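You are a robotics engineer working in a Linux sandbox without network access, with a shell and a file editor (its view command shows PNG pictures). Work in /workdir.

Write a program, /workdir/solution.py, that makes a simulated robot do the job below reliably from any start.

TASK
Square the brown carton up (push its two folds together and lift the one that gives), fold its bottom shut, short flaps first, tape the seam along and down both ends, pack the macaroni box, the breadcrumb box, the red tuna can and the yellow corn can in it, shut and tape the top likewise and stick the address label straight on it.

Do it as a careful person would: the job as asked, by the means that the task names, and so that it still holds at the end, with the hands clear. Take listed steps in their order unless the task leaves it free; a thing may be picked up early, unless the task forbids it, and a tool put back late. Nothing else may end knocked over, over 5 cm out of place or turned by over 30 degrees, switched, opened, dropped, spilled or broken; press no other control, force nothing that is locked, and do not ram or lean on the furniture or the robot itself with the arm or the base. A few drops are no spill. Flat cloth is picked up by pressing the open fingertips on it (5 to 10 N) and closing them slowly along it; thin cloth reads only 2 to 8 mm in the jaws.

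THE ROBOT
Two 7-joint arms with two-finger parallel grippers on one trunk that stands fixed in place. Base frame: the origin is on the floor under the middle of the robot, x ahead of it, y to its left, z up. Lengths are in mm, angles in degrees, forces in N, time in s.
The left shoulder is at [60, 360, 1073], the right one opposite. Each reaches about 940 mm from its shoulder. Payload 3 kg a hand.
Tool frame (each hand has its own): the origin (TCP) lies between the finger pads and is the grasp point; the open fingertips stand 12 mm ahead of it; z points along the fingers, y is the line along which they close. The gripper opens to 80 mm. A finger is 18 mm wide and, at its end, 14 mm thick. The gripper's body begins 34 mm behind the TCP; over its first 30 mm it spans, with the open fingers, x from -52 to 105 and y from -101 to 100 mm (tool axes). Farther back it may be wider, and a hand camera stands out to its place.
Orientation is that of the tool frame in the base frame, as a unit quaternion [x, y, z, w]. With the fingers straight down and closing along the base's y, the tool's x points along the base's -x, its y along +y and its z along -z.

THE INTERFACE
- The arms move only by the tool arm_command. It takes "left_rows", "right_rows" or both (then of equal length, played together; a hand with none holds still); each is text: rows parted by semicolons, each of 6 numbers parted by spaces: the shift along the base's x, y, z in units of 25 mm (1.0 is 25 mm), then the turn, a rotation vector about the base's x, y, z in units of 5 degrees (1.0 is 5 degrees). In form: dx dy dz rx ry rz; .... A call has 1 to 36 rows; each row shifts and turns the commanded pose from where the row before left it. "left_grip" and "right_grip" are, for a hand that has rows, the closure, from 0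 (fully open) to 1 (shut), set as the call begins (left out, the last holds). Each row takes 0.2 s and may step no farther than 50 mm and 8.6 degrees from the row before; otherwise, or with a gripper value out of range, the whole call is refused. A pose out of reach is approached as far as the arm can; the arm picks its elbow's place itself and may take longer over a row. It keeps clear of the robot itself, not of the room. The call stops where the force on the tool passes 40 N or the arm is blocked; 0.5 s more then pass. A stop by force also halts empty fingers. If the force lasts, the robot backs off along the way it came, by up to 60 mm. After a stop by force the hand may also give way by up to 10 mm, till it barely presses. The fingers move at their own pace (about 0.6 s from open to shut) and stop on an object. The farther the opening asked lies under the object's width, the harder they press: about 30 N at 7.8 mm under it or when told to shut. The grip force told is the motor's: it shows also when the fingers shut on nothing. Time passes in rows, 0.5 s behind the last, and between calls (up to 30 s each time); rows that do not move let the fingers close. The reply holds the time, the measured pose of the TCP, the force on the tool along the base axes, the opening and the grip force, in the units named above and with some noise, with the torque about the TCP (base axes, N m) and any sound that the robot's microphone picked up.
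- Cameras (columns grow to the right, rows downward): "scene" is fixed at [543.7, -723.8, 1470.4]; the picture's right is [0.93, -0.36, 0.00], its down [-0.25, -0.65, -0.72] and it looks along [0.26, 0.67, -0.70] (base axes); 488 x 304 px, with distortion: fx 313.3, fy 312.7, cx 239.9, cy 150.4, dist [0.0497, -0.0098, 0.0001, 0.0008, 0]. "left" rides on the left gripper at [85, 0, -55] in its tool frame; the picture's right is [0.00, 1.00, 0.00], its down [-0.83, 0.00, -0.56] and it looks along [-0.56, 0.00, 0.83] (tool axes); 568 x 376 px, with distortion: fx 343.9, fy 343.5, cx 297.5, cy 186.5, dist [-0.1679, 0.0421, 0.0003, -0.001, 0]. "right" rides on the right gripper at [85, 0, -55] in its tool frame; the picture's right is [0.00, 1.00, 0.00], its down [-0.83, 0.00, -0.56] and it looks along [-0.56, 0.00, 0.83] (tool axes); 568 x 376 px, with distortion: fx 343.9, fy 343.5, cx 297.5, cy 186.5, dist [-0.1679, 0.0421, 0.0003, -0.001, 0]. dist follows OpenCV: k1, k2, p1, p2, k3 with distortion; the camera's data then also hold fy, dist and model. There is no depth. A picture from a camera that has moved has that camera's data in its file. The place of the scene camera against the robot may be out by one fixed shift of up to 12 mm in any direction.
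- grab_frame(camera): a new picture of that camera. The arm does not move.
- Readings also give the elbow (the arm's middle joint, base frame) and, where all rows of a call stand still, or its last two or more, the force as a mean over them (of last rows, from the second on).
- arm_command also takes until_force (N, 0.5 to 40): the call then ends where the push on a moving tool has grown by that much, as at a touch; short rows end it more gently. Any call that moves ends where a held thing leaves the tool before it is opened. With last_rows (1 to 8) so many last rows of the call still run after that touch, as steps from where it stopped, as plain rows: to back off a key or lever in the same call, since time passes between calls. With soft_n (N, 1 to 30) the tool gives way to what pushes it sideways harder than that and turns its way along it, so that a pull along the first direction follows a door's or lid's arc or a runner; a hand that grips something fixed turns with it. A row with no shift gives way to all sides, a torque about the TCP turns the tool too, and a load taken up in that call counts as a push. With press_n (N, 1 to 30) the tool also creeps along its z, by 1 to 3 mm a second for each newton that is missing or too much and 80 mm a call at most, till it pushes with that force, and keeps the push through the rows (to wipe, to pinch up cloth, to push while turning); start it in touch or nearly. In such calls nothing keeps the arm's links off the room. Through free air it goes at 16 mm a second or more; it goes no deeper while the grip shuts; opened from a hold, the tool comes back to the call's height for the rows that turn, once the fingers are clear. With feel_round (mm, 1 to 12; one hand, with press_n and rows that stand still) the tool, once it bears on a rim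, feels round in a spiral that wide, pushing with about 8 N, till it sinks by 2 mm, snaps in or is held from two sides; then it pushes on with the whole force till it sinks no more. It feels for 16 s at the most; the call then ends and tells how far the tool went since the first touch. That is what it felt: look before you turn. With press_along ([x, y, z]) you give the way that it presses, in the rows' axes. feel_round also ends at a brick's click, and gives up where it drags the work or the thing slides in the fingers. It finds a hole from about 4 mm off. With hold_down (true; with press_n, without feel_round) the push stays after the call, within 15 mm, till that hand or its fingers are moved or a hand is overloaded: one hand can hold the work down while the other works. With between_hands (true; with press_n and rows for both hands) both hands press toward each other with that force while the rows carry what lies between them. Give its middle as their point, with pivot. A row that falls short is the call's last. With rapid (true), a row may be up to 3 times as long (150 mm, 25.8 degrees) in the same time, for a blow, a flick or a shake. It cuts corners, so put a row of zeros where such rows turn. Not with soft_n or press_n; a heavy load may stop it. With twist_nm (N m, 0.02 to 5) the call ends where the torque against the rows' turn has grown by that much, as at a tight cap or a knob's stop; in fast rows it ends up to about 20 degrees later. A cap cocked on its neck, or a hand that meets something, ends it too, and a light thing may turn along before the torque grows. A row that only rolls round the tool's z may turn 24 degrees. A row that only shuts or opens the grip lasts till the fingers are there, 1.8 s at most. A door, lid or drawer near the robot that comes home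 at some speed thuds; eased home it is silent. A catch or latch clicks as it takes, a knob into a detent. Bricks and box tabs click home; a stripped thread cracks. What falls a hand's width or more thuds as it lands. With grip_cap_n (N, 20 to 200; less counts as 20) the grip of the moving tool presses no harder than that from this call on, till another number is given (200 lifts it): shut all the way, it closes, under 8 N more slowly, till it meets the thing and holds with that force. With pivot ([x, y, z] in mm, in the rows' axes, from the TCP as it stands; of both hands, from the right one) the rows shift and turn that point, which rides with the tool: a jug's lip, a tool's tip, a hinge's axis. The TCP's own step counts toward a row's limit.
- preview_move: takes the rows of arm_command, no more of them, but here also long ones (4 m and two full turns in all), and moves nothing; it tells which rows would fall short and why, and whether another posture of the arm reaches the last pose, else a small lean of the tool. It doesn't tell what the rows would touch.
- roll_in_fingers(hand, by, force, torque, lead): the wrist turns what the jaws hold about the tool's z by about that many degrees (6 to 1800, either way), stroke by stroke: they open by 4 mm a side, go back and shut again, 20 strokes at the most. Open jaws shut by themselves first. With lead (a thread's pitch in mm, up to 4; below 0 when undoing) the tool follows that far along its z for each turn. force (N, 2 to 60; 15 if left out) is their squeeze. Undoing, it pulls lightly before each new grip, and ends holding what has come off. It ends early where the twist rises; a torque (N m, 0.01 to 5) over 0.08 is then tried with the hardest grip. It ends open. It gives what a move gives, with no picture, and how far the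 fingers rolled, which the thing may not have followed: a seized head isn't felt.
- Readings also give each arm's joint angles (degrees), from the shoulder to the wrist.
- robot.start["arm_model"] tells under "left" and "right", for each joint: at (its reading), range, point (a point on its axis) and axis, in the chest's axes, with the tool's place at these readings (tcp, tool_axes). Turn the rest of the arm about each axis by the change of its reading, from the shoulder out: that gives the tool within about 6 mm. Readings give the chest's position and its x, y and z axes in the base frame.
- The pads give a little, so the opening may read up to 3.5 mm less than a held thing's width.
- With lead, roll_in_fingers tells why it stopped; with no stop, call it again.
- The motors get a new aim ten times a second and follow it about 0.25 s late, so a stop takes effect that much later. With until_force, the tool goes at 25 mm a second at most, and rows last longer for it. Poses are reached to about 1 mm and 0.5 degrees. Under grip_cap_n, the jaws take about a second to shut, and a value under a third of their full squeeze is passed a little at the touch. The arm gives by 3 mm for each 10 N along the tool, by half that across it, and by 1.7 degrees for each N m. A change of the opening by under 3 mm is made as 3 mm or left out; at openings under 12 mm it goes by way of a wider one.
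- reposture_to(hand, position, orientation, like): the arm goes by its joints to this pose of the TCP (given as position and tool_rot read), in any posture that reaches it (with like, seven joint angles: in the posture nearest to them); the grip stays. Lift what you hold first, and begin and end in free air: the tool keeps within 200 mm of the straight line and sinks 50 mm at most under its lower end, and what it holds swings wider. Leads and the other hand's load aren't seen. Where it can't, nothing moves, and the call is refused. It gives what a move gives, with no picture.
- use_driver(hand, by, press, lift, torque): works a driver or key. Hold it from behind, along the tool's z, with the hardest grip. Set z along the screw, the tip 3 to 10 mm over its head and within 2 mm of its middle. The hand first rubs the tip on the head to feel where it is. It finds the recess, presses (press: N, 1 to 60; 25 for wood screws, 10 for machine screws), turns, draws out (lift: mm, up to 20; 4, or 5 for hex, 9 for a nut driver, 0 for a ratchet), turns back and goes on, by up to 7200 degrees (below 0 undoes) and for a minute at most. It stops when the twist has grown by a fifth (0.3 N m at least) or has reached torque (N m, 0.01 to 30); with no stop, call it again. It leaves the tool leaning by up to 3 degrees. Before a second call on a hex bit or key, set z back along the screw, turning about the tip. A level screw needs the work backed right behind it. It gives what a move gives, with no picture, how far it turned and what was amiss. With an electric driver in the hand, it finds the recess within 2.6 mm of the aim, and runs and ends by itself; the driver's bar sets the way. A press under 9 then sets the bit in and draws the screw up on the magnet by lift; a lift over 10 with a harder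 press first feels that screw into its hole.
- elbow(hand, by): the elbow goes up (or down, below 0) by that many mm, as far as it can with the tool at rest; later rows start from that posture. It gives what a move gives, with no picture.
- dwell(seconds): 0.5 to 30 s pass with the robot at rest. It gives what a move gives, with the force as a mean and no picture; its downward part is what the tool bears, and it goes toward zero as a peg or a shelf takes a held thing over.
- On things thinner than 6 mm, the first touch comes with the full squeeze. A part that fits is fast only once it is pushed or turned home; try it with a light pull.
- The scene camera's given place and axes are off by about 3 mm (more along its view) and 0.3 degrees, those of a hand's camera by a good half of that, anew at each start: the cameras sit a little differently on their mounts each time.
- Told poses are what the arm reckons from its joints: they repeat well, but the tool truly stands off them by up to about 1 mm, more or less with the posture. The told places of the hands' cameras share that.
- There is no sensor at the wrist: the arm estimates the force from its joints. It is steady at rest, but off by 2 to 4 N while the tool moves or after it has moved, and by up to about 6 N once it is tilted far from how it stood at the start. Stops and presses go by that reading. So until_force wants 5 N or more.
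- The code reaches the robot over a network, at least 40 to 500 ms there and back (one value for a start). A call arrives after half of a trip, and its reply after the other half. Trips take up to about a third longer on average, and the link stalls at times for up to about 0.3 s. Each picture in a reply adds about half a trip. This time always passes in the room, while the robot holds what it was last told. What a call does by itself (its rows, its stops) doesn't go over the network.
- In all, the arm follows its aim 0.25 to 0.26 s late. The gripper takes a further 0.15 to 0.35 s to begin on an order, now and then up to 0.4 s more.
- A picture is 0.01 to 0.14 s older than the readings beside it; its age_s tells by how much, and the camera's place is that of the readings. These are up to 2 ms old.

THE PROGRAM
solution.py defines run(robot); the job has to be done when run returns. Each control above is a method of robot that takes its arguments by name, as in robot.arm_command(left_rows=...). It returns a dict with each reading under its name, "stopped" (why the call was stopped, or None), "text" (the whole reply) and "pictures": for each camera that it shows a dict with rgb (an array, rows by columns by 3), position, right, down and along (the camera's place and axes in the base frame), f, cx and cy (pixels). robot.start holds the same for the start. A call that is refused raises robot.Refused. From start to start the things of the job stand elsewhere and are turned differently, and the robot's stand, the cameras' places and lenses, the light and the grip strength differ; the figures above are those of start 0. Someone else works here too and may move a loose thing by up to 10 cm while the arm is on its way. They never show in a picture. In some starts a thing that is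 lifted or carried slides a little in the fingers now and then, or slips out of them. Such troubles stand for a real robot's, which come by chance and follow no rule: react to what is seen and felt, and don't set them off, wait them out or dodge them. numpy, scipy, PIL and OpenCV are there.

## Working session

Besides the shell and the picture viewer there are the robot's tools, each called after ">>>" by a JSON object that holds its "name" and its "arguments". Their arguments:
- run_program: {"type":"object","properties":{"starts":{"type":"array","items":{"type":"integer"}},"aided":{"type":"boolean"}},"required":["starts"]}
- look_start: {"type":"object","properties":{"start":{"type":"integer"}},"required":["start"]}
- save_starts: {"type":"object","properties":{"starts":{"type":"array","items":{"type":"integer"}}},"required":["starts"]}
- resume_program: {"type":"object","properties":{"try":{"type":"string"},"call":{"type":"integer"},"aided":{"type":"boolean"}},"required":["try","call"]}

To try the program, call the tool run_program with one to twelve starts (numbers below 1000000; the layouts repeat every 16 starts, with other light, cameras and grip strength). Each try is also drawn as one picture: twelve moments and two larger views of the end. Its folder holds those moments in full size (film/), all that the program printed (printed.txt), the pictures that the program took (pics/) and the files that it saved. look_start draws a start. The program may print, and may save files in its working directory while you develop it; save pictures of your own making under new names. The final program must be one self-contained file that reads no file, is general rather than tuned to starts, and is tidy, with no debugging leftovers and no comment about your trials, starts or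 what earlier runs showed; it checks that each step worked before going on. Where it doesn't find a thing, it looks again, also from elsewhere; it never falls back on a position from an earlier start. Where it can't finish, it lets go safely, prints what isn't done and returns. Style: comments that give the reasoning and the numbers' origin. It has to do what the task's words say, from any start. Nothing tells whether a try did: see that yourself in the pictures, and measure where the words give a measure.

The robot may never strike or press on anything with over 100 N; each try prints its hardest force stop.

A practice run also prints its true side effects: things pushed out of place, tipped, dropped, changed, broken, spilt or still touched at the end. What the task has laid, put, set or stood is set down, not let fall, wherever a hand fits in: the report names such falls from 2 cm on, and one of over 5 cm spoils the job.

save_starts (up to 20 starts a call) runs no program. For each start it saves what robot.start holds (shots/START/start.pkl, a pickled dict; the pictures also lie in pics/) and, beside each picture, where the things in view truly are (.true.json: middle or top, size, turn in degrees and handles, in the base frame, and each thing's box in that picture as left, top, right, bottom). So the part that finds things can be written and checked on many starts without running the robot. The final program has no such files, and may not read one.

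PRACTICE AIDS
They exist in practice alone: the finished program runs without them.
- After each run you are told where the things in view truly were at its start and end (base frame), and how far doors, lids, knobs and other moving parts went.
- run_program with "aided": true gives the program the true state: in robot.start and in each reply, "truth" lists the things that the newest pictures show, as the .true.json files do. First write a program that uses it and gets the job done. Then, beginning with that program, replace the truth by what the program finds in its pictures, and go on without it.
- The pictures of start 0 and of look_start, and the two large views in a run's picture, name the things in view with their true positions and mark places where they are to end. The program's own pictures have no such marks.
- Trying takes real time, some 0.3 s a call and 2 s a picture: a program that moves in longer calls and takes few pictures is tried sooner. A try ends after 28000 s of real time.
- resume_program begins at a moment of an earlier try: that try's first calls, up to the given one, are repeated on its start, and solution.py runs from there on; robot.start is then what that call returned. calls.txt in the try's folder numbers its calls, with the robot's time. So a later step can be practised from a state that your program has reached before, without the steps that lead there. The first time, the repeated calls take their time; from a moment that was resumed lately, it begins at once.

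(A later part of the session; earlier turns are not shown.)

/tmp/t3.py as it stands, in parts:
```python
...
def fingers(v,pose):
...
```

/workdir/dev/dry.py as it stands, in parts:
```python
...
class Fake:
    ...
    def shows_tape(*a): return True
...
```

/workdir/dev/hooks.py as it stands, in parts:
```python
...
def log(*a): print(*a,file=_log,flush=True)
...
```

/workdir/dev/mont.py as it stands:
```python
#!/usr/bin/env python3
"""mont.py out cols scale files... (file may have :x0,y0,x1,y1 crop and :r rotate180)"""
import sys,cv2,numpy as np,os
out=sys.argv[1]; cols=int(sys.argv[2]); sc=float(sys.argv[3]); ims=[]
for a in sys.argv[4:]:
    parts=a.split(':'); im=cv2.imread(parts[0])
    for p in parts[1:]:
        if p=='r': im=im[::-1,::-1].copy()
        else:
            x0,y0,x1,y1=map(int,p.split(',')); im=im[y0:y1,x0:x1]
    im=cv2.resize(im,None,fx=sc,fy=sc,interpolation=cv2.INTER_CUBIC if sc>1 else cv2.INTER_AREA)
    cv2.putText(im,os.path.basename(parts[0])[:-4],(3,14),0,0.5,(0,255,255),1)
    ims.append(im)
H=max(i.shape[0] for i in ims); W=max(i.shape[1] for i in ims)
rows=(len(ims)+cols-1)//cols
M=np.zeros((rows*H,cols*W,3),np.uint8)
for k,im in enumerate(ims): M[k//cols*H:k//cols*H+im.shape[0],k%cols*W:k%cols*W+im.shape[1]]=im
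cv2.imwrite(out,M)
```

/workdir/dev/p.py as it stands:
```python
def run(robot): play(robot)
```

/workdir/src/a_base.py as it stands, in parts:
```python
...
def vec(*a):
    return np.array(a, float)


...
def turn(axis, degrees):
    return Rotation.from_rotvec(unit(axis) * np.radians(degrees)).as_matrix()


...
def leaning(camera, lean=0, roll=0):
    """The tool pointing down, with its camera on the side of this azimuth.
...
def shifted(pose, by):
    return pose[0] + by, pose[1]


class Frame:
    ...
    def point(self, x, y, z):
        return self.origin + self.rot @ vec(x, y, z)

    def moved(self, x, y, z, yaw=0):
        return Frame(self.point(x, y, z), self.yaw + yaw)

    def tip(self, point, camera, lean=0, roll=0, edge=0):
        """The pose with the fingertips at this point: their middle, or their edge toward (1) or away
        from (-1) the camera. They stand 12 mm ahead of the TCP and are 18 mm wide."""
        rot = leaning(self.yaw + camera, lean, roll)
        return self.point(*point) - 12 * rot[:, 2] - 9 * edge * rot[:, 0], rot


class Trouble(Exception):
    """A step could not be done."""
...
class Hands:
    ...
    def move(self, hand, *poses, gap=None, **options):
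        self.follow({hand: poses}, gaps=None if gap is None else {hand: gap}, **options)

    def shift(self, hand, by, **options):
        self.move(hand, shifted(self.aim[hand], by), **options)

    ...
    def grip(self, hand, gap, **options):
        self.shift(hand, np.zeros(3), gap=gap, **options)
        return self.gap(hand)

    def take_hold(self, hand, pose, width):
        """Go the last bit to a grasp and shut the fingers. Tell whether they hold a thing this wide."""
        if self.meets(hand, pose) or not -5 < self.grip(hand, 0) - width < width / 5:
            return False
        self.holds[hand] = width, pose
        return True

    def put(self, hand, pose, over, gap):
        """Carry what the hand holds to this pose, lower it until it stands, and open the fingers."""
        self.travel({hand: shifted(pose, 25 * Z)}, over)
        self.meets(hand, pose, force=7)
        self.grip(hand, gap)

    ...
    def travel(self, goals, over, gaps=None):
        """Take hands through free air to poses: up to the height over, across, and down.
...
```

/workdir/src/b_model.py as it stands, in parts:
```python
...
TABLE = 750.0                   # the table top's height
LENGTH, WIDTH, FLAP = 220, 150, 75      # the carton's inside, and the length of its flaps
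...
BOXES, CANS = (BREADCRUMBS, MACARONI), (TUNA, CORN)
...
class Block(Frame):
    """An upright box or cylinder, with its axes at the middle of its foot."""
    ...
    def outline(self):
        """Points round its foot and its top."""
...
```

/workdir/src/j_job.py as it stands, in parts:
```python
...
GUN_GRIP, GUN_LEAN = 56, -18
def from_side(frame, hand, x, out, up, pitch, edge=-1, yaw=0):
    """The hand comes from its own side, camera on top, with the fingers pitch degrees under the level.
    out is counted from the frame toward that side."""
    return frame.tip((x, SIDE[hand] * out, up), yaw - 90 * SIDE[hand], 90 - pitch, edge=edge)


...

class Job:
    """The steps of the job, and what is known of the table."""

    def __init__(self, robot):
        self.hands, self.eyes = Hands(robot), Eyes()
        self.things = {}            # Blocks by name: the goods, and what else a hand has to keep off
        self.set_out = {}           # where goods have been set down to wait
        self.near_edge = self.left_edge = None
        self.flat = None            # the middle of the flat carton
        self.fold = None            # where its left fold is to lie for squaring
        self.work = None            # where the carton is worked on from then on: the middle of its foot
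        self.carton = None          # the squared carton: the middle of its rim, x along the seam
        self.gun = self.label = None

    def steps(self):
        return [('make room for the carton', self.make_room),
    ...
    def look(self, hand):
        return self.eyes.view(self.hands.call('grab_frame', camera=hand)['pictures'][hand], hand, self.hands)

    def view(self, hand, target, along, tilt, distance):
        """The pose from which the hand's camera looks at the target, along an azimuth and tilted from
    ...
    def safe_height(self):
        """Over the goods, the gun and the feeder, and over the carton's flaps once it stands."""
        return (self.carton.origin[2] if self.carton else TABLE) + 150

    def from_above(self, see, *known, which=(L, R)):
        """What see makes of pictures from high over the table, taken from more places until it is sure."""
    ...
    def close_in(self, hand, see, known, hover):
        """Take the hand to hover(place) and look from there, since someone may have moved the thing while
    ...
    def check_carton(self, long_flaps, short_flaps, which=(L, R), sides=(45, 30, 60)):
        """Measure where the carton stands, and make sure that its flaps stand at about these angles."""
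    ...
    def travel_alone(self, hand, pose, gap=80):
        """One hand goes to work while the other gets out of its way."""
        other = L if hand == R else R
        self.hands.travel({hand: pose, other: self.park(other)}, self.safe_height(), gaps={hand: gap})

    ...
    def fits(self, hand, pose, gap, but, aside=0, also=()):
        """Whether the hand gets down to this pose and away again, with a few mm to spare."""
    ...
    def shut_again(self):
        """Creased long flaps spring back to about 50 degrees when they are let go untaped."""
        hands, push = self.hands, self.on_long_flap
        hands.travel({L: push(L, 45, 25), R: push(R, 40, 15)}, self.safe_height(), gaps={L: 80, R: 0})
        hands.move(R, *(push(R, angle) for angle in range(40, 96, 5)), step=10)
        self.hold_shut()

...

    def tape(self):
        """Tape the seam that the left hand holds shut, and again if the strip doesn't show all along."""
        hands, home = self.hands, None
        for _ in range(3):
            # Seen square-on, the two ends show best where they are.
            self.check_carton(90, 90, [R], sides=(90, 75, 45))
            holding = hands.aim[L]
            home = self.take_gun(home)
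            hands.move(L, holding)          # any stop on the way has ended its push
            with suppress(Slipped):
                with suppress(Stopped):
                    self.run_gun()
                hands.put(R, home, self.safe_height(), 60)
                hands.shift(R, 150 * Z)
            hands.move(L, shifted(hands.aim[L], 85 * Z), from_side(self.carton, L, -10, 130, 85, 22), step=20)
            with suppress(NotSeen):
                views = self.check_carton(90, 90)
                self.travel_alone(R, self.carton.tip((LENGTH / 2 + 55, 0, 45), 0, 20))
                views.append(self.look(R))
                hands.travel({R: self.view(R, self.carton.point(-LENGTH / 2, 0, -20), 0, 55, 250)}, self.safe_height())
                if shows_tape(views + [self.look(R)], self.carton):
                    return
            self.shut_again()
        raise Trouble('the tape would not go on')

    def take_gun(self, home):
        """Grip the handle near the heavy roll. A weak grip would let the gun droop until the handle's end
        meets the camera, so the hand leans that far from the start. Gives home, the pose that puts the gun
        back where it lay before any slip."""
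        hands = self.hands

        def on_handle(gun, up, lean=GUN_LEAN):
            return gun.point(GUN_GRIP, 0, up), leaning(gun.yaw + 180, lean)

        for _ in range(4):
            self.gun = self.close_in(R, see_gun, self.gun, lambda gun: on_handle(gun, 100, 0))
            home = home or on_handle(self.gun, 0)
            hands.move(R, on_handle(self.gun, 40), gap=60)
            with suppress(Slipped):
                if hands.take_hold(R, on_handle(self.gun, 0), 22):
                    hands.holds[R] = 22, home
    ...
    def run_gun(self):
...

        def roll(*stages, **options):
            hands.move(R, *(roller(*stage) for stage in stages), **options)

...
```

View /tmp/m.png

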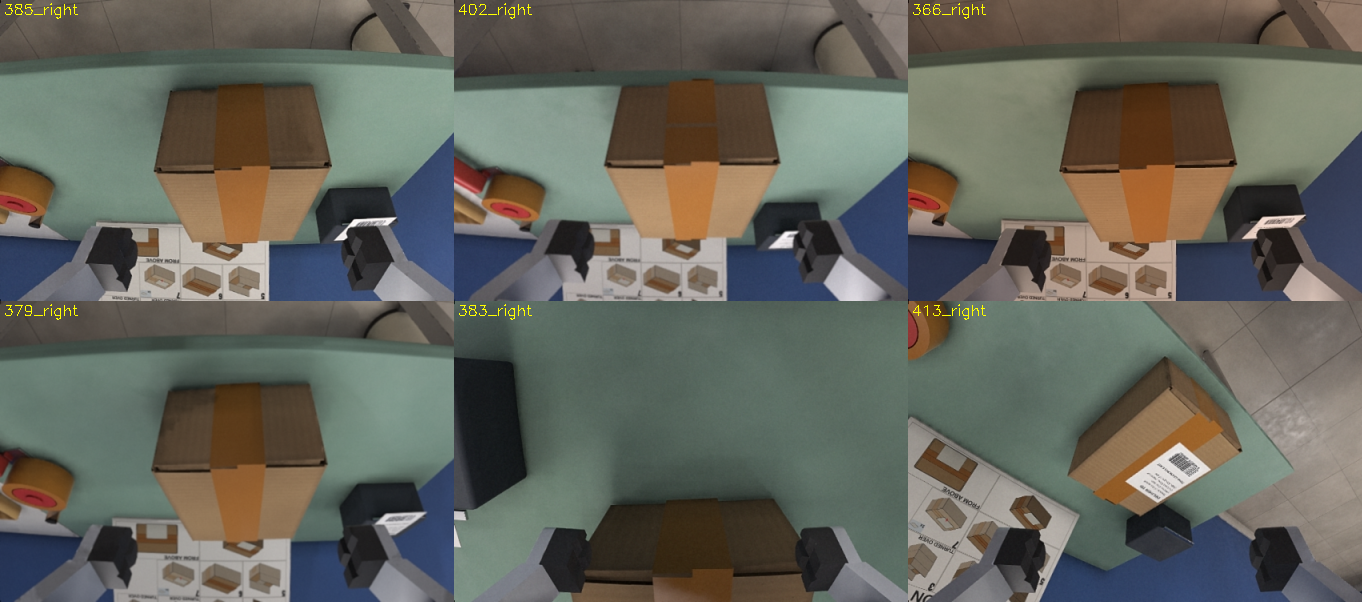

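```bash
cd /workdir; cp -r src /tmp/src_bak_1030; python3 - <<'E'
p='src/j_job.py'; s=open(p).read()
def rep(a,b):
    global s
    assert s.count(a)==1,a; s=s.replace(a,b)
rep('''class Job:
''','''def on_handle(gun, up=0, lean=GUN_LEAN):
    """On the tape gun's handle, near the heavy roll. A weak grip would let the gun droop until the handle's
    end meets the camera, so the hand leans that far from the start."""
    return gun.point(GUN_GRIP, 0, up), leaning(gun.yaw + 180, lean)


class Job:
''')
a=s.index('    def tape(self):'); b=s.index('        def roll(*stages')
s=s[:a]+'''    def tape(self):
        """Tape the seam that the left hand holds shut, and again if the strip doesn't show all along."""
        hands, home = self.hands, None
        for _ in range(3):
            # Seen square-on, the two ends show best where they are.
            self.check_carton(90, 90, [R], sides=(90, 75, 45))
            holding = hands.aim[L]
            home = self.fetch_gun(home, lambda: hands.travel({R: self.roller(160, 45, 80)}, self.safe_height()))
            hands.move(L, holding)          # any stop on the way has ended its push
            with suppress(Stopped, Slipped):
                self.run_gun()
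            self.return_gun(home)
            hands.move(L, shifted(hands.aim[L], 85 * Z), from_side(self.carton, L, -10, 130, 85, 22), step=20)
            with suppress(NotSeen):
                views = self.check_carton(90, 90)
                self.travel_alone(R, self.carton.tip((LENGTH / 2 + 55, 0, 45), 0, 20))
                views.append(self.look(R))
                hands.travel({R: self.view(R, self.carton.point(-LENGTH / 2, 0, -20), 0, 55, 250)}, self.safe_height())
                if shows_tape(views + [self.look(R)], self.carton):
                    return
            self.shut_again()
        raise Trouble('the tape would not go on')

    def beside_carton(self, gun):
        """The gun lifted and moved left to the end of the free table. It is carried flat and low wherever it
        can be: it is heavy, and after a high fall it may not lie so that it can be taken again."""
        boxes = [self.things[name].outline()[:, 1].min() for name in BOXES if name in self.things]
        free = min(self.carton.origin[1] - WIDTH / 2, *boxes, 0) - max(gun.point(x, 0, 0)[1] for x in (0, 236))
        return shifted(on_handle(gun, 35), max(0, free - 120) * Y)      # the hand spans 101 mm to that side

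    def take_gun(self, home):
        """Take the gun from where it lies now. Gives home, its place before any slip, to which it goes back."""
        hands = self.hands
        for _ in range(3):
            self.gun = self.close_in(R, see_gun, self.gun, lambda gun: on_handle(gun, 100, 0))
            home = home or self.gun
            hands.move(R, on_handle(self.gun, 40), gap=60)
            if hands.take_hold(R, on_handle(self.gun), 22):
                hands.holds[R] = 22, on_handle(home)
                return home
            hands.grip(R, 60)
        raise Trouble('could not take hold of the tape gun')

    def roller(self, x, up, tilt, twist=0):
        """The hand's pose for the gun's roller, which is 236 mm ahead of the handle's middle and 34 mm to its
        side. The handle is tilted up from the level toward the robot; the hand is twisted on by itself."""
        gun = self.carton.rot @ turn(Y, tilt - 90) @ leaning(90, 90)
        return (self.carton.point(x, 0, up) - gun @ vec(GUN_GRIP - 236, -34, 0),
                gun @ turn(Z, twist) @ turn(Y, GUN_LEAN))

    def run_gun(self):
        """Run the gun's roller (12 mm in radius) up the far end, along the seam and down the near end. The
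        strip breaks off half way down a wall, 52 mm from the rim, so it begins and ends just short of that."""
        hands, carton = self.hands, self.carton

'''+s[b:]
open('/tmp/x.py','w').write(s)
E
grep -n "def roll" -A8 /tmp/x.py | head -30
```

```text
657:    def roller(self, x, up, tilt, twist=0):
658-        """The hand's pose for the gun's roller, which is 236 mm ahead of the handle's middle and 34 mm to its
659-        side. The handle is tilted up from the level toward the robot; the hand is twisted on by itself."""
660-        gun = self.carton.rot @ turn(Y, tilt - 90) @ leaning(90, 90)
661-        return (self.carton.point(x, 0, up) - gun @ vec(GUN_GRIP - 236, -34, 0),
662-                gun @ turn(Z, twist) @ turn(Y, GUN_LEAN))
663-
664-    def run_gun(self):
665-        """Run the gun's roller (12 mm in radius) up the far end, along the seam and down the near end. The
--
669:        def roll(*stages, **options):
670-            hands.move(R, *(roller(*stage) for stage in stages), **options)
671-
672-        hands.travel({R: roller(160, 45, 80)}, self.safe_height())
673-        roll((140, -42, 86), step=30)
674-        # The tape needs 3.5 N to stick, at which the handle pries weak jaws open. They bear more the farther
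675-        # they are pried, so the hand keeps twisting all the way up the wall.
676-        hands.heard = ''
677-        roll((125, -42, 86), (118, -42, 86), (118, -42, 86, 9), step=5, swing=3)
```

```bash
cd /workdir; python3 - <<'E'
p='src/j_job.py'; s=open(p).read()
def rep(a,b):
    global s
    assert s.count(a)==1,a; s=s.replace(a,b)
rep('''class Job:
''','''def on_handle(gun, up=0, lean=GUN_LEAN):
    """On the tape gun's handle, near the heavy roll. A weak grip would let the gun droop until the handle's
    end meets the camera, so the hand leans that far from the start."""
    return gun.point(GUN_GRIP, 0, up), leaning(gun.yaw + 180, lean)


class Job:
''')
rep('''        self.gun = self.label = None
''','''        self.gun = self.label = None
        self.gun_home = None        # where the gun was taken from, before any slip
''')
a=s.index('    def tape(self):'); b=s.index('        roll((140, -42, 86), step=30)')
s=s[:a]+'''    def tape(self):
        """Tape the seam that the left hand holds shut, and again if the strip doesn't show all along."""
        hands, self.gun_home = self.hands, None
        for _ in range(3):
            # Seen square-on, the two ends show best where they are.
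            self.check_carton(90, 90, [R], sides=(90, 75, 45))
            holding = hands.aim[L]
            self.carry_gun(self.gun_to_carton)
            hands.move(L, holding)          # any stop on the way has ended its push
            with suppress(Stopped, Slipped):
                self.run_gun()
            try:
                self.carry_gun(self.gun_to_home)
            except Unreachable:
                print('The tape gun fell and could not be put back.')
            hands.move(L, shifted(hands.aim[L], 85 * Z), from_side(self.carton, L, -10, 130, 85, 22), step=20)
            with suppress(NotSeen):
                views = self.check_carton(90, 90)
                self.travel_alone(R, self.carton.tip((LENGTH / 2 + 55, 0, 45), 0, 20))
                views.append(self.look(R))
                hands.travel({R: self.view(R, self.carton.point(-LENGTH / 2, 0, -20), 0, 55, 250)}, self.safe_height())
                if shows_tape(views + [self.look(R)], self.carton):
                    return
            self.shut_again()
        raise Trouble('the tape would not go on')

    def carry_gun(self, way):
        """Carry the gun by way(), and take it up again from wherever it lies if it slips."""
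        for _ in range(4):
            with suppress(Slipped):
                if R in self.hands.holds or self.take_gun():
                    return way()
            self.gun = None
        raise Trouble('could not keep hold of the tape gun')

    def take_gun(self):
        hands, height = self.hands, self.carton.origin[2] - TABLE
        carton = Block(self.carton.moved(0, 0, -height), (LENGTH + 8, WIDTH + 8, height))

        def hover(gun):
            if not self.fits(R, on_handle(gun), 60, ['gun', 'tape roll'], also=[carton]):
                raise Trouble('the tape gun lies out of reach')
            return on_handle(gun, 100, 0)

        self.gun = self.close_in(R, see_gun, self.gun or self.from_above(see_gun, which=[R]), hover)
        self.gun_home = self.gun_home or self.gun
        hands.move(R, on_handle(self.gun, 40), gap=60)
        if hands.take_hold(R, on_handle(self.gun), 22, back=on_handle(self.gun_home)):
            hands.move(R, on_handle(self.gun, 35), step=12)
            return True
        hands.move(R, hands.aim[R], on_handle(self.gun, 150), gap=60)
        return False

    def beside_carton(self, gun):
        """The gun lifted, and moved left to the end of the free table. It is carried flat and low wherever it
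        can be: it is heavy, and a high fall may leave it lying so that it can't be taken again."""
        boxes = [self.things[name].outline()[:, 1].min() for name in BOXES if name in self.things]
        free = min([self.carton.origin[1] - WIDTH / 2] + boxes) - max(gun.point(x, 0, 0)[1] for x in (0, 236))
        return shifted(on_handle(gun, 35), max(0, free - 120) * Y)      # the hand spans 101 mm to that side

    def gun_to_carton(self):
        self.hands.move(R, self.beside_carton(self.gun), step=25)
        self.hands.travel({R: self.roller(160, 45, 80)}, self.safe_height())

    def gun_to_home(self):
        self.hands.travel({R: self.beside_carton(self.gun_home)}, self.safe_height())
        self.hands.put(R, on_handle(self.gun_home), TABLE, 60)
        self.gun = self.gun_home
        self.hands.shift(R, 150 * Z)

    def roller(self, x, up, tilt, twist=0):
        """The hand's pose for the gun's roller, which is 236 mm ahead of the handle's middle and 34 mm to its
        side. The handle is tilted up from the level toward the robot; the hand is twisted on by itself."""
        gun = self.carton.rot @ turn(Y, tilt - 90) @ leaning(90, 90)
        return (self.carton.point(x, 0, up) - gun @ vec(GUN_GRIP - 236, -34, 0),
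                gun @ turn(Z, twist) @ turn(Y, GUN_LEAN))

    def run_gun(self):
        """Run the gun's roller (12 mm in radius) up the far end, along the seam and down the near end. The
        strip breaks off half way down a wall, 52 mm from the rim, so it begins and ends just short of that."""
        hands, carton = self.hands, self.carton

        def roll(*stages, **options):
            hands.move(R, *(self.roller(*stage) for stage in stages), **options)

'''+s[b:]
rep('''            with suppress(Stopped, Slipped):
                self.run_gun()
            try:
                self.carry_gun(self.gun_to_home)
            except Unreachable:
                print('The tape gun fell and could not be put back.')
''','''            self.gun = None
            with suppress(Stopped, Slipped):
                self.run_gun()
            try:
                self.carry_gun(self.gun_to_home)
            except Trouble as trouble:
                if R in hands.holds:
                    raise
                print('The tape gun fell and was not put back: %s.' % trouble)
''')
rep('''        self.gun = self.label = None
''','''        self.label = None
        self.gun = None             # where it lies, if that is known
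''')
open(p,'w').write(s)
p='src/a_base.py'; s=open(p).read()
rep('''    def take_hold(self, hand, pose, width):
        """Go the last bit to a grasp and shut the fingers. Tell whether they hold a thing this wide."""''','''    def take_hold(self, hand, pose, width, back=None):
        """Go the last bit to a grasp and shut the fingers. Tell whether they hold a thing this wide. If the
        job has to be given up, the thing is put down at the pose back, or else where it was taken."""''')
rep("self.holds[hand] = width, pose","self.holds[hand] = width, back or pose")
open(p,'w').write(s)
E
cat dev/dry.py | head -70
```

```text
"""kinematic dry run of the job over layouts: reach and clearance"""
import inspect,sys,glob,json,pickle,os
os.chdir('/workdir')
src=''.join(open(f).read()+'\n' for f in sorted(glob.glob('src/[a-y]*.py')))
exec(src)
OFF=src[:src.index('# How the goods are held')].count('\n')
np.set_printoptions(precision=0,suppress=True,linewidth=200)
from scipy.spatial import cKDTree
TN={MACARONI:'macaroni box',BREADCRUMBS:'breadcrumb box',TUNA:'red tuna can',CORN:'yellow corn can'}
EDGE=[255,91,250,335,36,150,235,70,320,200,135,235,55,175,195,135]
def layout(s):
    if os.path.exists('dev/layouts.json'): return json.load(open('dev/layouts.json'))[str(s)]
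    T={}
    for f in glob.glob(f'shots/{s}/pics/*.true.json'):
        d=json.load(open(f)); d=d if isinstance(d,list) else d.get('things',d)
        for t in d: T[t['name']]=t
    T.setdefault('brown carton',{'centre':[723,{4:-322,9:-215,14:-218}.get(s,0),752],'yaw':-90})
    y=T['brown carton']['centre'][1]
    T.setdefault('address label',{'centre':[848,y+270,825],'yaw':-90})
    T.setdefault('red tape gun',{'handles':[[658,y-405,779]],'yaw':10})
    return T
class Fake:
    Refused=type('Refused',(Exception,),{})
    def __init__(s,start):
        s.start=start; s.arms={h:Arm(start,h) for h in (L,R)}; s.q={h:s.arms[h].at.copy() for h in (L,R)}
        s.p={h:(np.array(start[h+'_position']),Rotation.from_quat(start[h+'_tool_rot']).as_matrix()) for h in (L,R)}
        s.g={L:80,R:80}; s.t=0; s.notes={}; s.job=None; s.held=None; s.calls=0; s.pics=0
    def note(s,k,v,extra=''):
        f=sys._getframe(); names=[]
        while f:
            if 'self' in f.f_locals and isinstance(f.f_locals['self'],Job) and not f.f_code.co_name.startswith('<'): names.append('%s:%d'%(f.f_code.co_name,f.f_lineno-OFF))
            f=f.f_back
        k=(names[-1].split(':')[0]+'/'+names[0] if names else '',k)
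        if k not in s.notes or v<s.notes[k][0]: s.notes[k]=(v,extra)
    def reply(s,stop=None):
        r={'stopped':stop,'text':'heard: snap rip','t':s.t,'pictures':{L:None,R:None}}; s.calls+=1
        for h in (L,R):
            r[h+'_position']=s.p[h][0]+(4*Y if any(f.function=='lift_fold' for f in inspect.stack(0)[:6]) and not any(f.function=='travel' for f in inspect.stack(0)[:6]) else 0); r[h+'_tool_rot']=Rotation.from_matrix(s.p[h][1]).as_quat(); r[h+'_finger_gap']=s.g[h]; r[h+'_joint angles']=s.q[h]; r[h+'_contact_force']=[0,0,0]
        return r
    def grab_frame(s,camera): s.pics+=1; return s.reply()
    def reposture_to(s,hand,position,orientation,like): s.q[hand]=np.array(like); s.t+=3; return s.reply()
    def dwell(s,seconds): s.t+=seconds; return s.reply()
    def arm_command(s,**k):
        rows={h:[np.array(r.split(),float) for r in k[h+'_rows'].split(';')] for h in (L,R) if h+'_rows' in k}
        s.t+=0.9
        for h in rows:
            if h+'_grip' in k:
                s.g[h]=80*(1-k[h+'_grip'])
                if s.held and s.hh==h:
                    t=W[s.held]; p0,r0=s.at; dr=s.p[h][1]@r0.T; o=s.p[h][0]+dr@(t.origin-p0)
                    W[s.held]=t.at(Frame(o,azimuth(dr@t.rot[:,0]))); s.held=None
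                if s.g[h]==0:
                    s.g[h]=3
                    for n,t in W.items():
                        if np.linalg.norm(t.point(0,0,t.size[2])-s.p[h][0])<32 and s.p[h][0][2]-12<t.origin[2]+t.size[2]: s.g[h]=t.size[1]; s.held=n; s.hh=h; s.at=s.p[h]
                    if np.linalg.norm(s.job.gun.point(GUN_GRIP,0,0)-s.p[h][0])<20: s.g[h]=22
        for i in range(len(next(iter(rows.values())))):
            s.t+=max(0.2,max(np.linalg.norm(rows[h][i][:3]) for h in rows)) if 'until_force' in k else 0.2
            for h in rows:
                r=rows[h][i]; assert np.linalg.norm(r[:3])<=2 and np.linalg.norm(r[3:])*5<=8.6
                s.p[h]=(s.p[h][0]+r[:3]*25,Rotation.from_rotvec(np.radians(r[3:]*5)).as_matrix()@s.p[h][1])
                q=s.q[h].copy(); q[2]+=0.15*(10-q[2]); q[0]+=0.1*(-SIDE[h]*azimuth(s.p[h][0]-SHOULDER[h])-q[0])
                s.q[h],e=s.arms[h].solve(*s.p[h],q)
                if e>1: s.note('IK '+h,-e,'%s q%s'%(s.p[h][0],s.q[h]))
                P=hand_points(s.p[h],s.g[h])
                for n,t in s.job.things.items():
                    if n in('carton','flat') or n.startswith('flaps') or (n in SIZES and s.g[h]==t.size[1] and n==s.held): continue
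                    if np.linalg.norm(t.point(0,0,t.size[2])-s.p[h][0])<(60 if n in SIZES else 110) and (n in SIZES or (n,h) in (('gun',R),('feeder',L)) and s.step in('tape the bottom','tape the top','stick the label on')): continue
                    if n in('gun','tape roll') and s.g[h]==22: continue
                    d=t.distance(P)
```

```bash
cd /workdir; sed -i 's/if np.linalg.norm(s.job.gun.point/if s.job.gun and np.linalg.norm(s.job.gun.point/' dev/dry.py; sed -n 70,130p dev/dry.py; time python3 dev/dry.py 2>&1 | grep -iE "gun|Trace|Error|fail|^==|layout" | head -50
```

```text
                    d=t.distance(P)
                    if d<4: s.note('%s near %s'%(h,n),d,'%s'%s.p[h][0])
            if np.linalg.norm(s.p[L][0]-s.p[R][0])<300:
                d=cKDTree(hand_points(s.p[L],s.g[L])).query(hand_points(s.p[R],s.g[R]))[0].min()
                if d<20 and s.step not in ('shut the bottom','shut the top','stick the label on') or d<3: s.note('hands',d,'%s %s'%(s.p[L][0],s.p[R][0]))
        if k.get('until_force')==6: s.p[R]=(s.p[R][0]+Z*12,s.p[R][1]); return s.reply('touch')
        return s.reply()

def one(s,move=None,verbose=True):
    """move: (name, phase 0 room/1 pack, azimuth, length)"""
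    global W,see_table,see_flat,see_goods,see_gun,see_label,see_carton,see_tube,shows_tape,area_inside
    T=layout(s)
    W={n:Block(Frame(vec(*T[TN[n]]['centre'])-Z*SIZES[n][2]/2,T[TN[n]]['yaw']),SIZES[n],n in CANS) for n in SIZES}
    def see_table(v): return 548.,EDGE[s]
    def see_flat(v,g=None):
        t=T['brown carton']; return g or Frame((t['centre'][0],t['centre'][1],TABLE),t['yaw']+90).moved(0,-75,0)
    def see_goods(v,n,g=None): return W[n]
    def see_gun(v,g=None): t=T['red tape gun']; return g or Frame(t['handles'][0],t['yaw'])
    def see_label(v,g=None): t=T['address label']; return g or Frame(t['centre'],t['yaw']+90).moved(-57,0,0)
    def see_carton(v,g,*f): g.shear=0; g.right_flap=-47; return g
    see_tube=see_carton

    def shows_tape(*a): return True
    def area_inside(*a): return 9999
    Job.look=lambda j,h: j.hands.call('grab_frame',camera=h)
    f=Fake(pickle.load(open(f'shots/{s}/start.pkl','rb'))); job=f.job=Job(f); acts=[]; todo=[move] if move else []
    def wrap(n):
        o=getattr(job,n)
        def w(*a,**k):
            nm=a[1]
            r=o(*a,**k)
            acts.append('%s %s >%s'%({'shift_goods':'shif','slide_goods':'pull'}[n],nm[:4],job.things[nm].origin[:2])); return r
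        setattr(job,n,w)
    wrap('shift_goods'); wrap('slide_goods')
    odr=job.drag_carton
    def dr(g,*a):
        if np.linalg.norm(g.origin-job.carton.origin)>20: acts.append('drag %s'%(g.origin-job.carton.origin)[:2])
        odr(g,*a)
    job.drag_carton=dr
    ost=job.still_there
    def st(h,n):
        fr=sys._getframe(1)
        if fr.f_code.co_name=='slide_goods':
            if f.g[h]==80 and np.linalg.norm(job.things[n].origin-fr.f_locals['thing'].origin)>1: W[n]=job.things[n]
        if todo and todo[0][0]==n and todo[0][1]==bool(job.carton):
            _,_,a,l=todo.pop(); t=W[n].at(Frame(W[n].origin+l*heading(a),W[n].yaw)); o=t.outline()
            others=[th for k,th in job.things.items() if k!=n and not k.startswith('flaps') and not(k=='flat' and job.carton)]
            if min(th.distance(o) for th in others)<5 or o[:,0].min()<548 or o[:,1].max()>EDGE[s] or o[:,0].max()>1000: raise KeyError
            acts.append('MOVED %s>%s'%(W[n].origin[:2],t.origin[:2])); W[n]=t
        return ost(h,n)
    job.still_there=st
    osl=job.slide_flat
    def sl(goal):
        a=job.flat; p=Frame((goal.origin[0],a.origin[1],TABLE)); d={}
        for u,v in ((a,p),(p,goal)):
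            for t in np.linspace(0,1,8):
                B=job.things['flat'].at(Frame(u.origin+t*(v.origin-u.origin),u.yaw+t*(v.yaw-u.yaw)))
                for n,th in job.things.items():
                    if n!='flat': d[n]=min(d.get(n,99),B.distance(th.outline()))
        acts.append('slide %s y%.0f %s'%((goal.origin-a.origin)[:2],a.yaw,{n[:4]:int(x) for n,x in d.items() if x<6} or '')); osl(goal)
    job.slide_flat=sl
layout 0  t840 333 63 cpu6 work [ 668. -132.] shif corn >[586. 113.]; slide [-47.   2.] y-2 ; pull brea >[ 854. -339.]; shif brea >[ 828. -277.]; shif maca >[ 828. -277.]
     tape/take_gun:665 right near tape roll 3 [ 713. -527.  819.]
     tape/take_gun:666 right near tape roll 3 [ 713. -527.  779.]
     tape/gun_to_home:685 right near tape roll 3 [ 713. -527.  779.]
     tape/gun_to_home:687 right near tape roll 3 [ 713. -527.  816.]
layout 1  t862 346 66 cpu6 work [ 668. -175.] shif tuna >[676.  59.]; shif corn >[586.  59.]; slide [-55.   5.] y0 ; pull brea >[ 846. -394.]; shif brea >[ 828. -320.]; shif maca >[ 828. -320.]
     tape/take_gun:665 right near tape roll 3 [ 713. -669.  819.]
     tape/take_gun:666 right near tape roll 3 [ 713. -669.  779.]
     tape/gun_to_home:685 right near tape roll 3 [ 713. -669.  779.]
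     tape/gun_to_home:687 right near tape roll 3 [ 713. -669.  816.]
layout 2  t796 311 58 cpu6 work [ 668. -138.] slide [-41.   0.] y16 {'maca': 1}; shif brea >[ 828. -283.]; shif maca >[ 828. -283.]
     tape/take_gun:665 right near tape roll 3 [ 713. -536.  819.]
     tape/take_gun:666 right near tape roll 3 [ 713. -536.  779.]
     tape/gun_to_home:685 right near tape roll 3 [ 713. -536.  779.]
     tape/gun_to_home:687 right near tape roll 3 [ 713. -536.  816.]
layout 3  t852 337 64 cpu9 work [668. -25.] slide [-55.   2.] y0 ; pull brea >[ 865. -211.]; pull brea >[ 840. -236.]; shif brea >[ 828. -170.]; pull maca >[860. -19.]; shif maca >[ 828. -170.]
     tape/take_gun:665 right near tape roll 3 [ 713. -420.  819.]
     tape/take_gun:666 right near tape roll 3 [ 713. -420.  779.]
     tape/gun_to_home:685 right near tape roll 3 [ 713. -420.  779.]
     tape/gun_to_home:687 right near tape roll 3 [ 713. -420.  816.]
layout 4  t849 338 64 cpu5 work [ 668. -194.] shif tuna >[676.   4.]; shif corn >[586.   4.]; slide [-55.  52.] y0 ; shif brea >[ 828. -349.]; shif maca >[ 828. -349.]
     tape/take_gun:665 right near tape roll 3 [ 713. -717.  819.]
     tape/take_gun:666 right near tape roll 3 [ 713. -717.  779.]
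     tape/gun_to_home:685 right near tape roll 3 [ 713. -717.  779.]
     tape/gun_to_home:687 right near tape roll 3 [ 713. -717.  816.]
layout 5  t863 342 65 cpu6 work [ 668. -175.] shif tuna >[721.  68.]; slide [-55.   2.] y0 ; pull brea >[ 874. -292.]; shif brea >[ 828. -320.]; pull maca >[ 873. -156.]; shif maca >[ 828. -320.]
     tape/take_gun:665 right near tape roll 3 [ 713. -620.  819.]
     tape/take_gun:666 right near tape roll 3 [ 713. -620.  779.]
     tape/gun_to_home:685 right near tape roll 3 [ 713. -620.  779.]
     tape/gun_to_home:687 right near tape roll 3 [ 713. -620.  816.]
layout 6  t829 322 60 cpu6 work [ 668. -128.] slide [-15.   0.] y17 ; shif brea >[ 828. -273.]; pull maca >[ 863. -148.]; shif maca >[ 828. -273.]
     tape/take_gun:665 right near tape roll 3 [ 713. -526.  819.]
     tape/take_gun:666 right near tape roll 3 [ 713. -526.  779.]
     tape/gun_to_home:685 right near tape roll 3 [ 713. -526.  779.]
     tape/gun_to_home:687 right near tape roll 3 [ 713. -526.  816.]
layout 7  t864 347 66 cpu7 work [ 668. -175.] shif corn >[586.  38.]; shif tuna >[676.  38.]; slide [-64.  44.] y-2 {'tape': 0}; shif brea >[ 828. -320.]; pull maca >[ 861. -189.]; shif maca >[ 828. -320.]
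     tape/take_gun:665 right near tape roll 3 [ 721. -660.  819.]
     tape/take_gun:666 right near tape roll 3 [ 721. -660.  779.]
     tape/gun_to_home:685 right near tape roll 3 [ 721. -660.  779.]
     tape/gun_to_home:687 right near tape roll 3 [ 721. -660.  816.]
layout 8  t862 341 64 cpu7 work [668. -48.] shif tuna >[616. 208.]; shif corn >[586. 288.]; slide [-33.   2.] y-4 ; shif brea >[ 828. -193.]; shif maca >[ 828. -193.]
     tape/take_gun:665 right near tape roll 3 [ 713. -443.  819.]
     tape/take_gun:666 right near tape roll 3 [ 713. -443.  779.]
     tape/gun_to_home:685 right near tape roll 3 [ 713. -443.  779.]
     tape/gun_to_home:687 right near tape roll 3 [ 713. -443.  816.]
layout 9  t840 333 63 cpu7 work [ 668. -175.] shif tuna >[736.  48.]; slide [-55.  37.] y0 {'brea': 2}; shif brea >[ 828. -320.]; pull maca >[ 852. -188.]; shif maca >[ 828. -320.]
     tape/take_gun:665 right near tape roll 3 [ 712. -577.  819.]
     tape/take_gun:666 right near tape roll 3 [ 712. -577.  779.]
     tape/gun_to_home:685 right near tape roll 3 [ 712. -577.  779.]
     tape/gun_to_home:687 right near tape roll 3 [ 712. -577.  816.]
real	1m44.895s
user	1m44.790s
sys	0m0.200s
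```

```bash
cd /workdir; dev/b p.py 60_1 s14
```

```text
060_start1 MARK s14 call 302 real 753
```

>>> {"name": "resume_program", "arguments": {"try": "060_start1", "call": 302, "aided": true}}

```text
start 1: the program ran to its end; ended at 808 s after 19 calls; force stops 0; side effects: kit carton back top is still touched; kit carton front top is still touched; picture: runs/062_start1/film.png
truly, at the start (base frame, mm): brown carton middle [723.0, -275.0, 752.0], turned -90.0 degrees; macaroni box middle [915.0, -227.0, 770.0], turned -168.0 degrees; brown carton inside top [678.0, -275.0, 828.0], turned -90.0 degrees; breadcrumb box middle [909.0, -411.0, 767.0], turned -99.0 degrees; red tuna can middle [589.0, -2.0, 769.0], turned 174.0 degrees; yellow corn can middle [741.0, -17.0, 771.0], turned 44.0 degrees; address label middle [848.0, -5.0, 825.0], turned -90.0 degrees; brown carton back bottom flap middle [634.0, -425.0, 761.0], turned to 0.0 degrees (shut 90.0, open 0.0); brown carton right bottom flap middle [638.0, -460.0, 754.0], turned to -0.0 degrees (shut 90.0, open 0.0); brown carton front bottom flap middle [634.0, -275.0, 752.0], turned to 0.0 degrees (shut 90.0, open 0.0); brown carton back wall middle [723.0, -425.0, 761.0], turned to 178.0 degrees (shut 90.0, open 0.0); brown carton left bottom flap middle [638.0, -240.0, 758.0], turned to 0.0 degrees (shut 90.0, open 0.0); brown carton left wall middle [723.0, -240.0, 758.0], turned to 2.0 degrees (shut 90.0, open 0.0); brown carton back top flap middle [812.0, -425.0, 761.0], turned to 0.0 degrees (shut 90.0, open 0.0); red tape gun middle [747.0, -646.0, 779.0], turned 10.0 degrees; label feeder middle [874.0, -5.0, 787.0], turned -90.0 degrees
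truly, at the end (base frame, mm): brown carton middle [659.0, -253.0, 802.0], turned 178.0 degrees; macaroni box middle [735.0, -168.0, 777.0], turned -93.0 degrees; breadcrumb box middle [657.0, -172.0, 770.0], turned -92.0 degrees; red tuna can middle [655.0, -201.0, 806.0], turned 172.0 degrees; address label middle [848.0, -5.0, 825.0], turned -90.0 degrees; brown carton right top flap middle [585.0, -172.0, 849.0], turned to 89.6 degrees (shut 90.0, open 0.0); brown carton back top flap middle [657.0, -137.0, 855.0], turned to 87.2 degrees (shut 90.0, open 0.0); brown carton right wall middle [547.0, -172.0, 802.0], turned to 87.5 degrees (shut 90.0, open 0.0); brown carton front top flap middle [661.0, -215.0, 855.0], turned to 87.4 degrees (shut 90.0, open 0.0); brown carton back wall middle [659.0, -99.0, 802.0], turned to 92.5 degrees (shut 90.0, open 0.0); brown carton left top flap middle [733.0, -180.0, 849.0], turned to 89.6 degrees (shut 90.0, open 0.0); brown carton left bottom flap middle [733.0, -180.0, 755.0], turned to 89.7 degrees (shut 90.0, open 0.0); brown carton left wall middle [771.0, -180.0, 802.0], turned to 87.5 degrees (shut 90.0, open 0.0); red tape gun middle [722.0, -462.0, 777.0], turned 29.0 degrees; label feeder middle [874.0, -5.0, 787.0], turned -90.0 degrees
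truly, parts that move: brown carton back bottom flap turns from 90 (shut) to 0 (open) degrees: 0 at the start, -62.5 to 90.3 on the way, 90 at the end; brown carton right bottom flap turns from 90 (shut) to 0 (open) degrees: -0 at the start, -2.2 to 128.1 on the way, 89.7 at the end; brown carton front bottom flap turns from 90 (shut) to 0 (open) degrees: 0 at the start, -63.7 to 90.3 on the way, 90 at the end; brown carton back wall turns from 90 (shut) to 0 (open) degrees: 178 at the start, 45 to 178 on the way, 92.5 at the end; brown carton left bottom flap turns from 90 (shut) to 0 (open) degrees: 0 at the start, 0 to 127.8 on the way, 89.7 at the end; brown carton left wall turns from 90 (shut) to 0 (open) degrees: 2 at the start, 2 to 135 on the way, 87.5 at the end; brown carton back top flap turns from 90 (shut) to 0 (open) degrees: 0 at the start, -81.9 to 90.3 on the way, 87.2 at the end; brown carton left top flap turns from 90 (shut) to 0 (open) degrees: 0 at the start, 0 to 124.8 on the way, 89.6 at the end
FAILED tape the top did not see the tape gun
```

```bash
cd /workdir; W=150 dev/s 062 | head -48
```

```text
STEP 14 tape the top
#303 t775 r look_at_c:908 e0.6/0 668 -379 1115 F 0 1 -0 g80 
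#304 pic right
SEE carton [ 659 -174 854.5] y-2 [78. 90. 82 89 -2.8] q0.98/0.99/165 ERR [0 1 0. ] -0.3
#305 t780 r close_in:878 e0.6/0 714 -667 879 F 0 -0 0 g80 
#306 pic right
SEE gun [ 660 -677 779. ] y369 [35.] q0.99/1.00/190 ERR [0 1 0. ] -0.3
#307 t782 r take_gun:1447 e0.3/0 715 -667 818 F 1 0 -0 g60 
#308 t784 r take_gun:1448 e0.3/0 715 -667 778 F -0 -0 1 g60 
#309 t786 r take_gun:1448 e0.7/0 716 -667 779 F 0 -0 3 g22 
#310 t787 r take_gun:1449 e0.7/0 715 -667 813 F 0 -0 -4 g21 
#311 t790 r gun_to_ca:1462 e1.2/0 716 -401 814 F 0 -3 -3 g21 
#312 t792 r gun_to_ca:1463 e242.5/115 722 -389 1009 F -0 -0 0 g0 heard: thud | stopped in row 5 (right hand): the held thing left the tool; the comman
#313 t796 r from_abov:865 e0.3/0 589 -380 1130 F 1 0 -0 g80 
#314 pic right
SEE gun NOT did not see the tape gun
#315 t798 r from_abov:865 e0.3/0 499 -519 1130 F 1 0 0 g80 
#316 pic right
SEE gun NOT did not see the tape gun
#317 t803 r from_abov:865 e0.6/0 650 -430 1130 F 0 0 0 g80 
#318 pic right
SEE gun NOT did not see the tape gun
<run_path>.NotSeen: did not see the tape gun
```

```bash
cd /workdir; ls runs/062*/pics/*.png | tail -7; d=runs/062_start1/pics; python3 dev/mont.py /tmp/m.png 2 1 $(ls $d/*right.png | tail -4 | head -3) $(ls $d/*scene.png | tail -1); grep TRUTH runs/062*/log.txt | tail -1 | grep -o 'red tape gun[^;]*'
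```

```text
runs/062_start1/pics/355_right.png
runs/062_start1/pics/363_right.png
runs/062_start1/pics/365_right.png
runs/062_start1/pics/368_right.png
runs/062_start1/pics/369_left.png
runs/062_start1/pics/370_right.png
runs/062_start1/pics/371_scene.png
red tape gun [722, -462, 777] y29 t176
```

View /tmp/m.png

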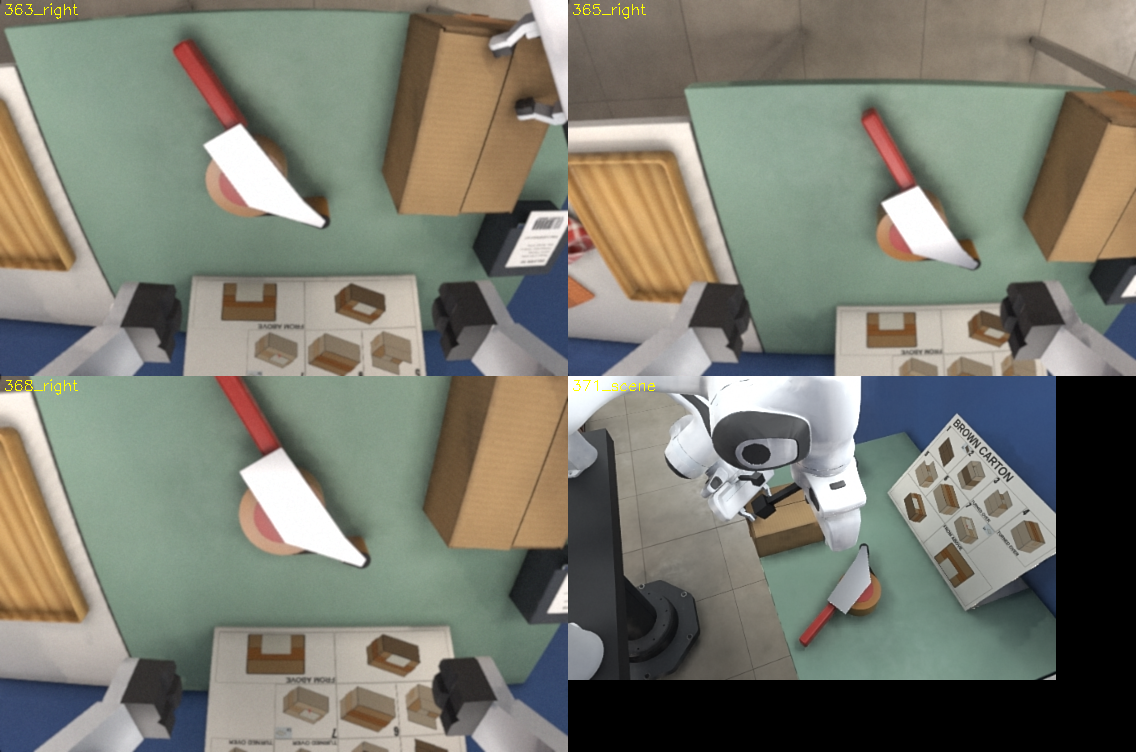

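```bash
cd /workdir; dev/b p.py; cat > dev/sum <<'E'
#!/bin/bash
# sum RUN : one block per start with what was unusual
for d in $(ls -d /workdir/runs/$1_*); do f=$d/log.txt
echo "== ${d##*/}: $(cat $d/printed.txt | tr '\n' ' ' | cut -c1-150)"
grep -E "stopped|thud|NOT" $f | grep -v " UF" | sed 's/ F [-0-9. ]* T [-0-9. ]* g/ g/; s/ q [-0-9 ]*/ /; s/; the commanded.*//; s/\.[0-9] / /g' | cut -c1-150 | head -${N:-6}
done
E
chmod +x dev/sum
```

```text
(no output)
```

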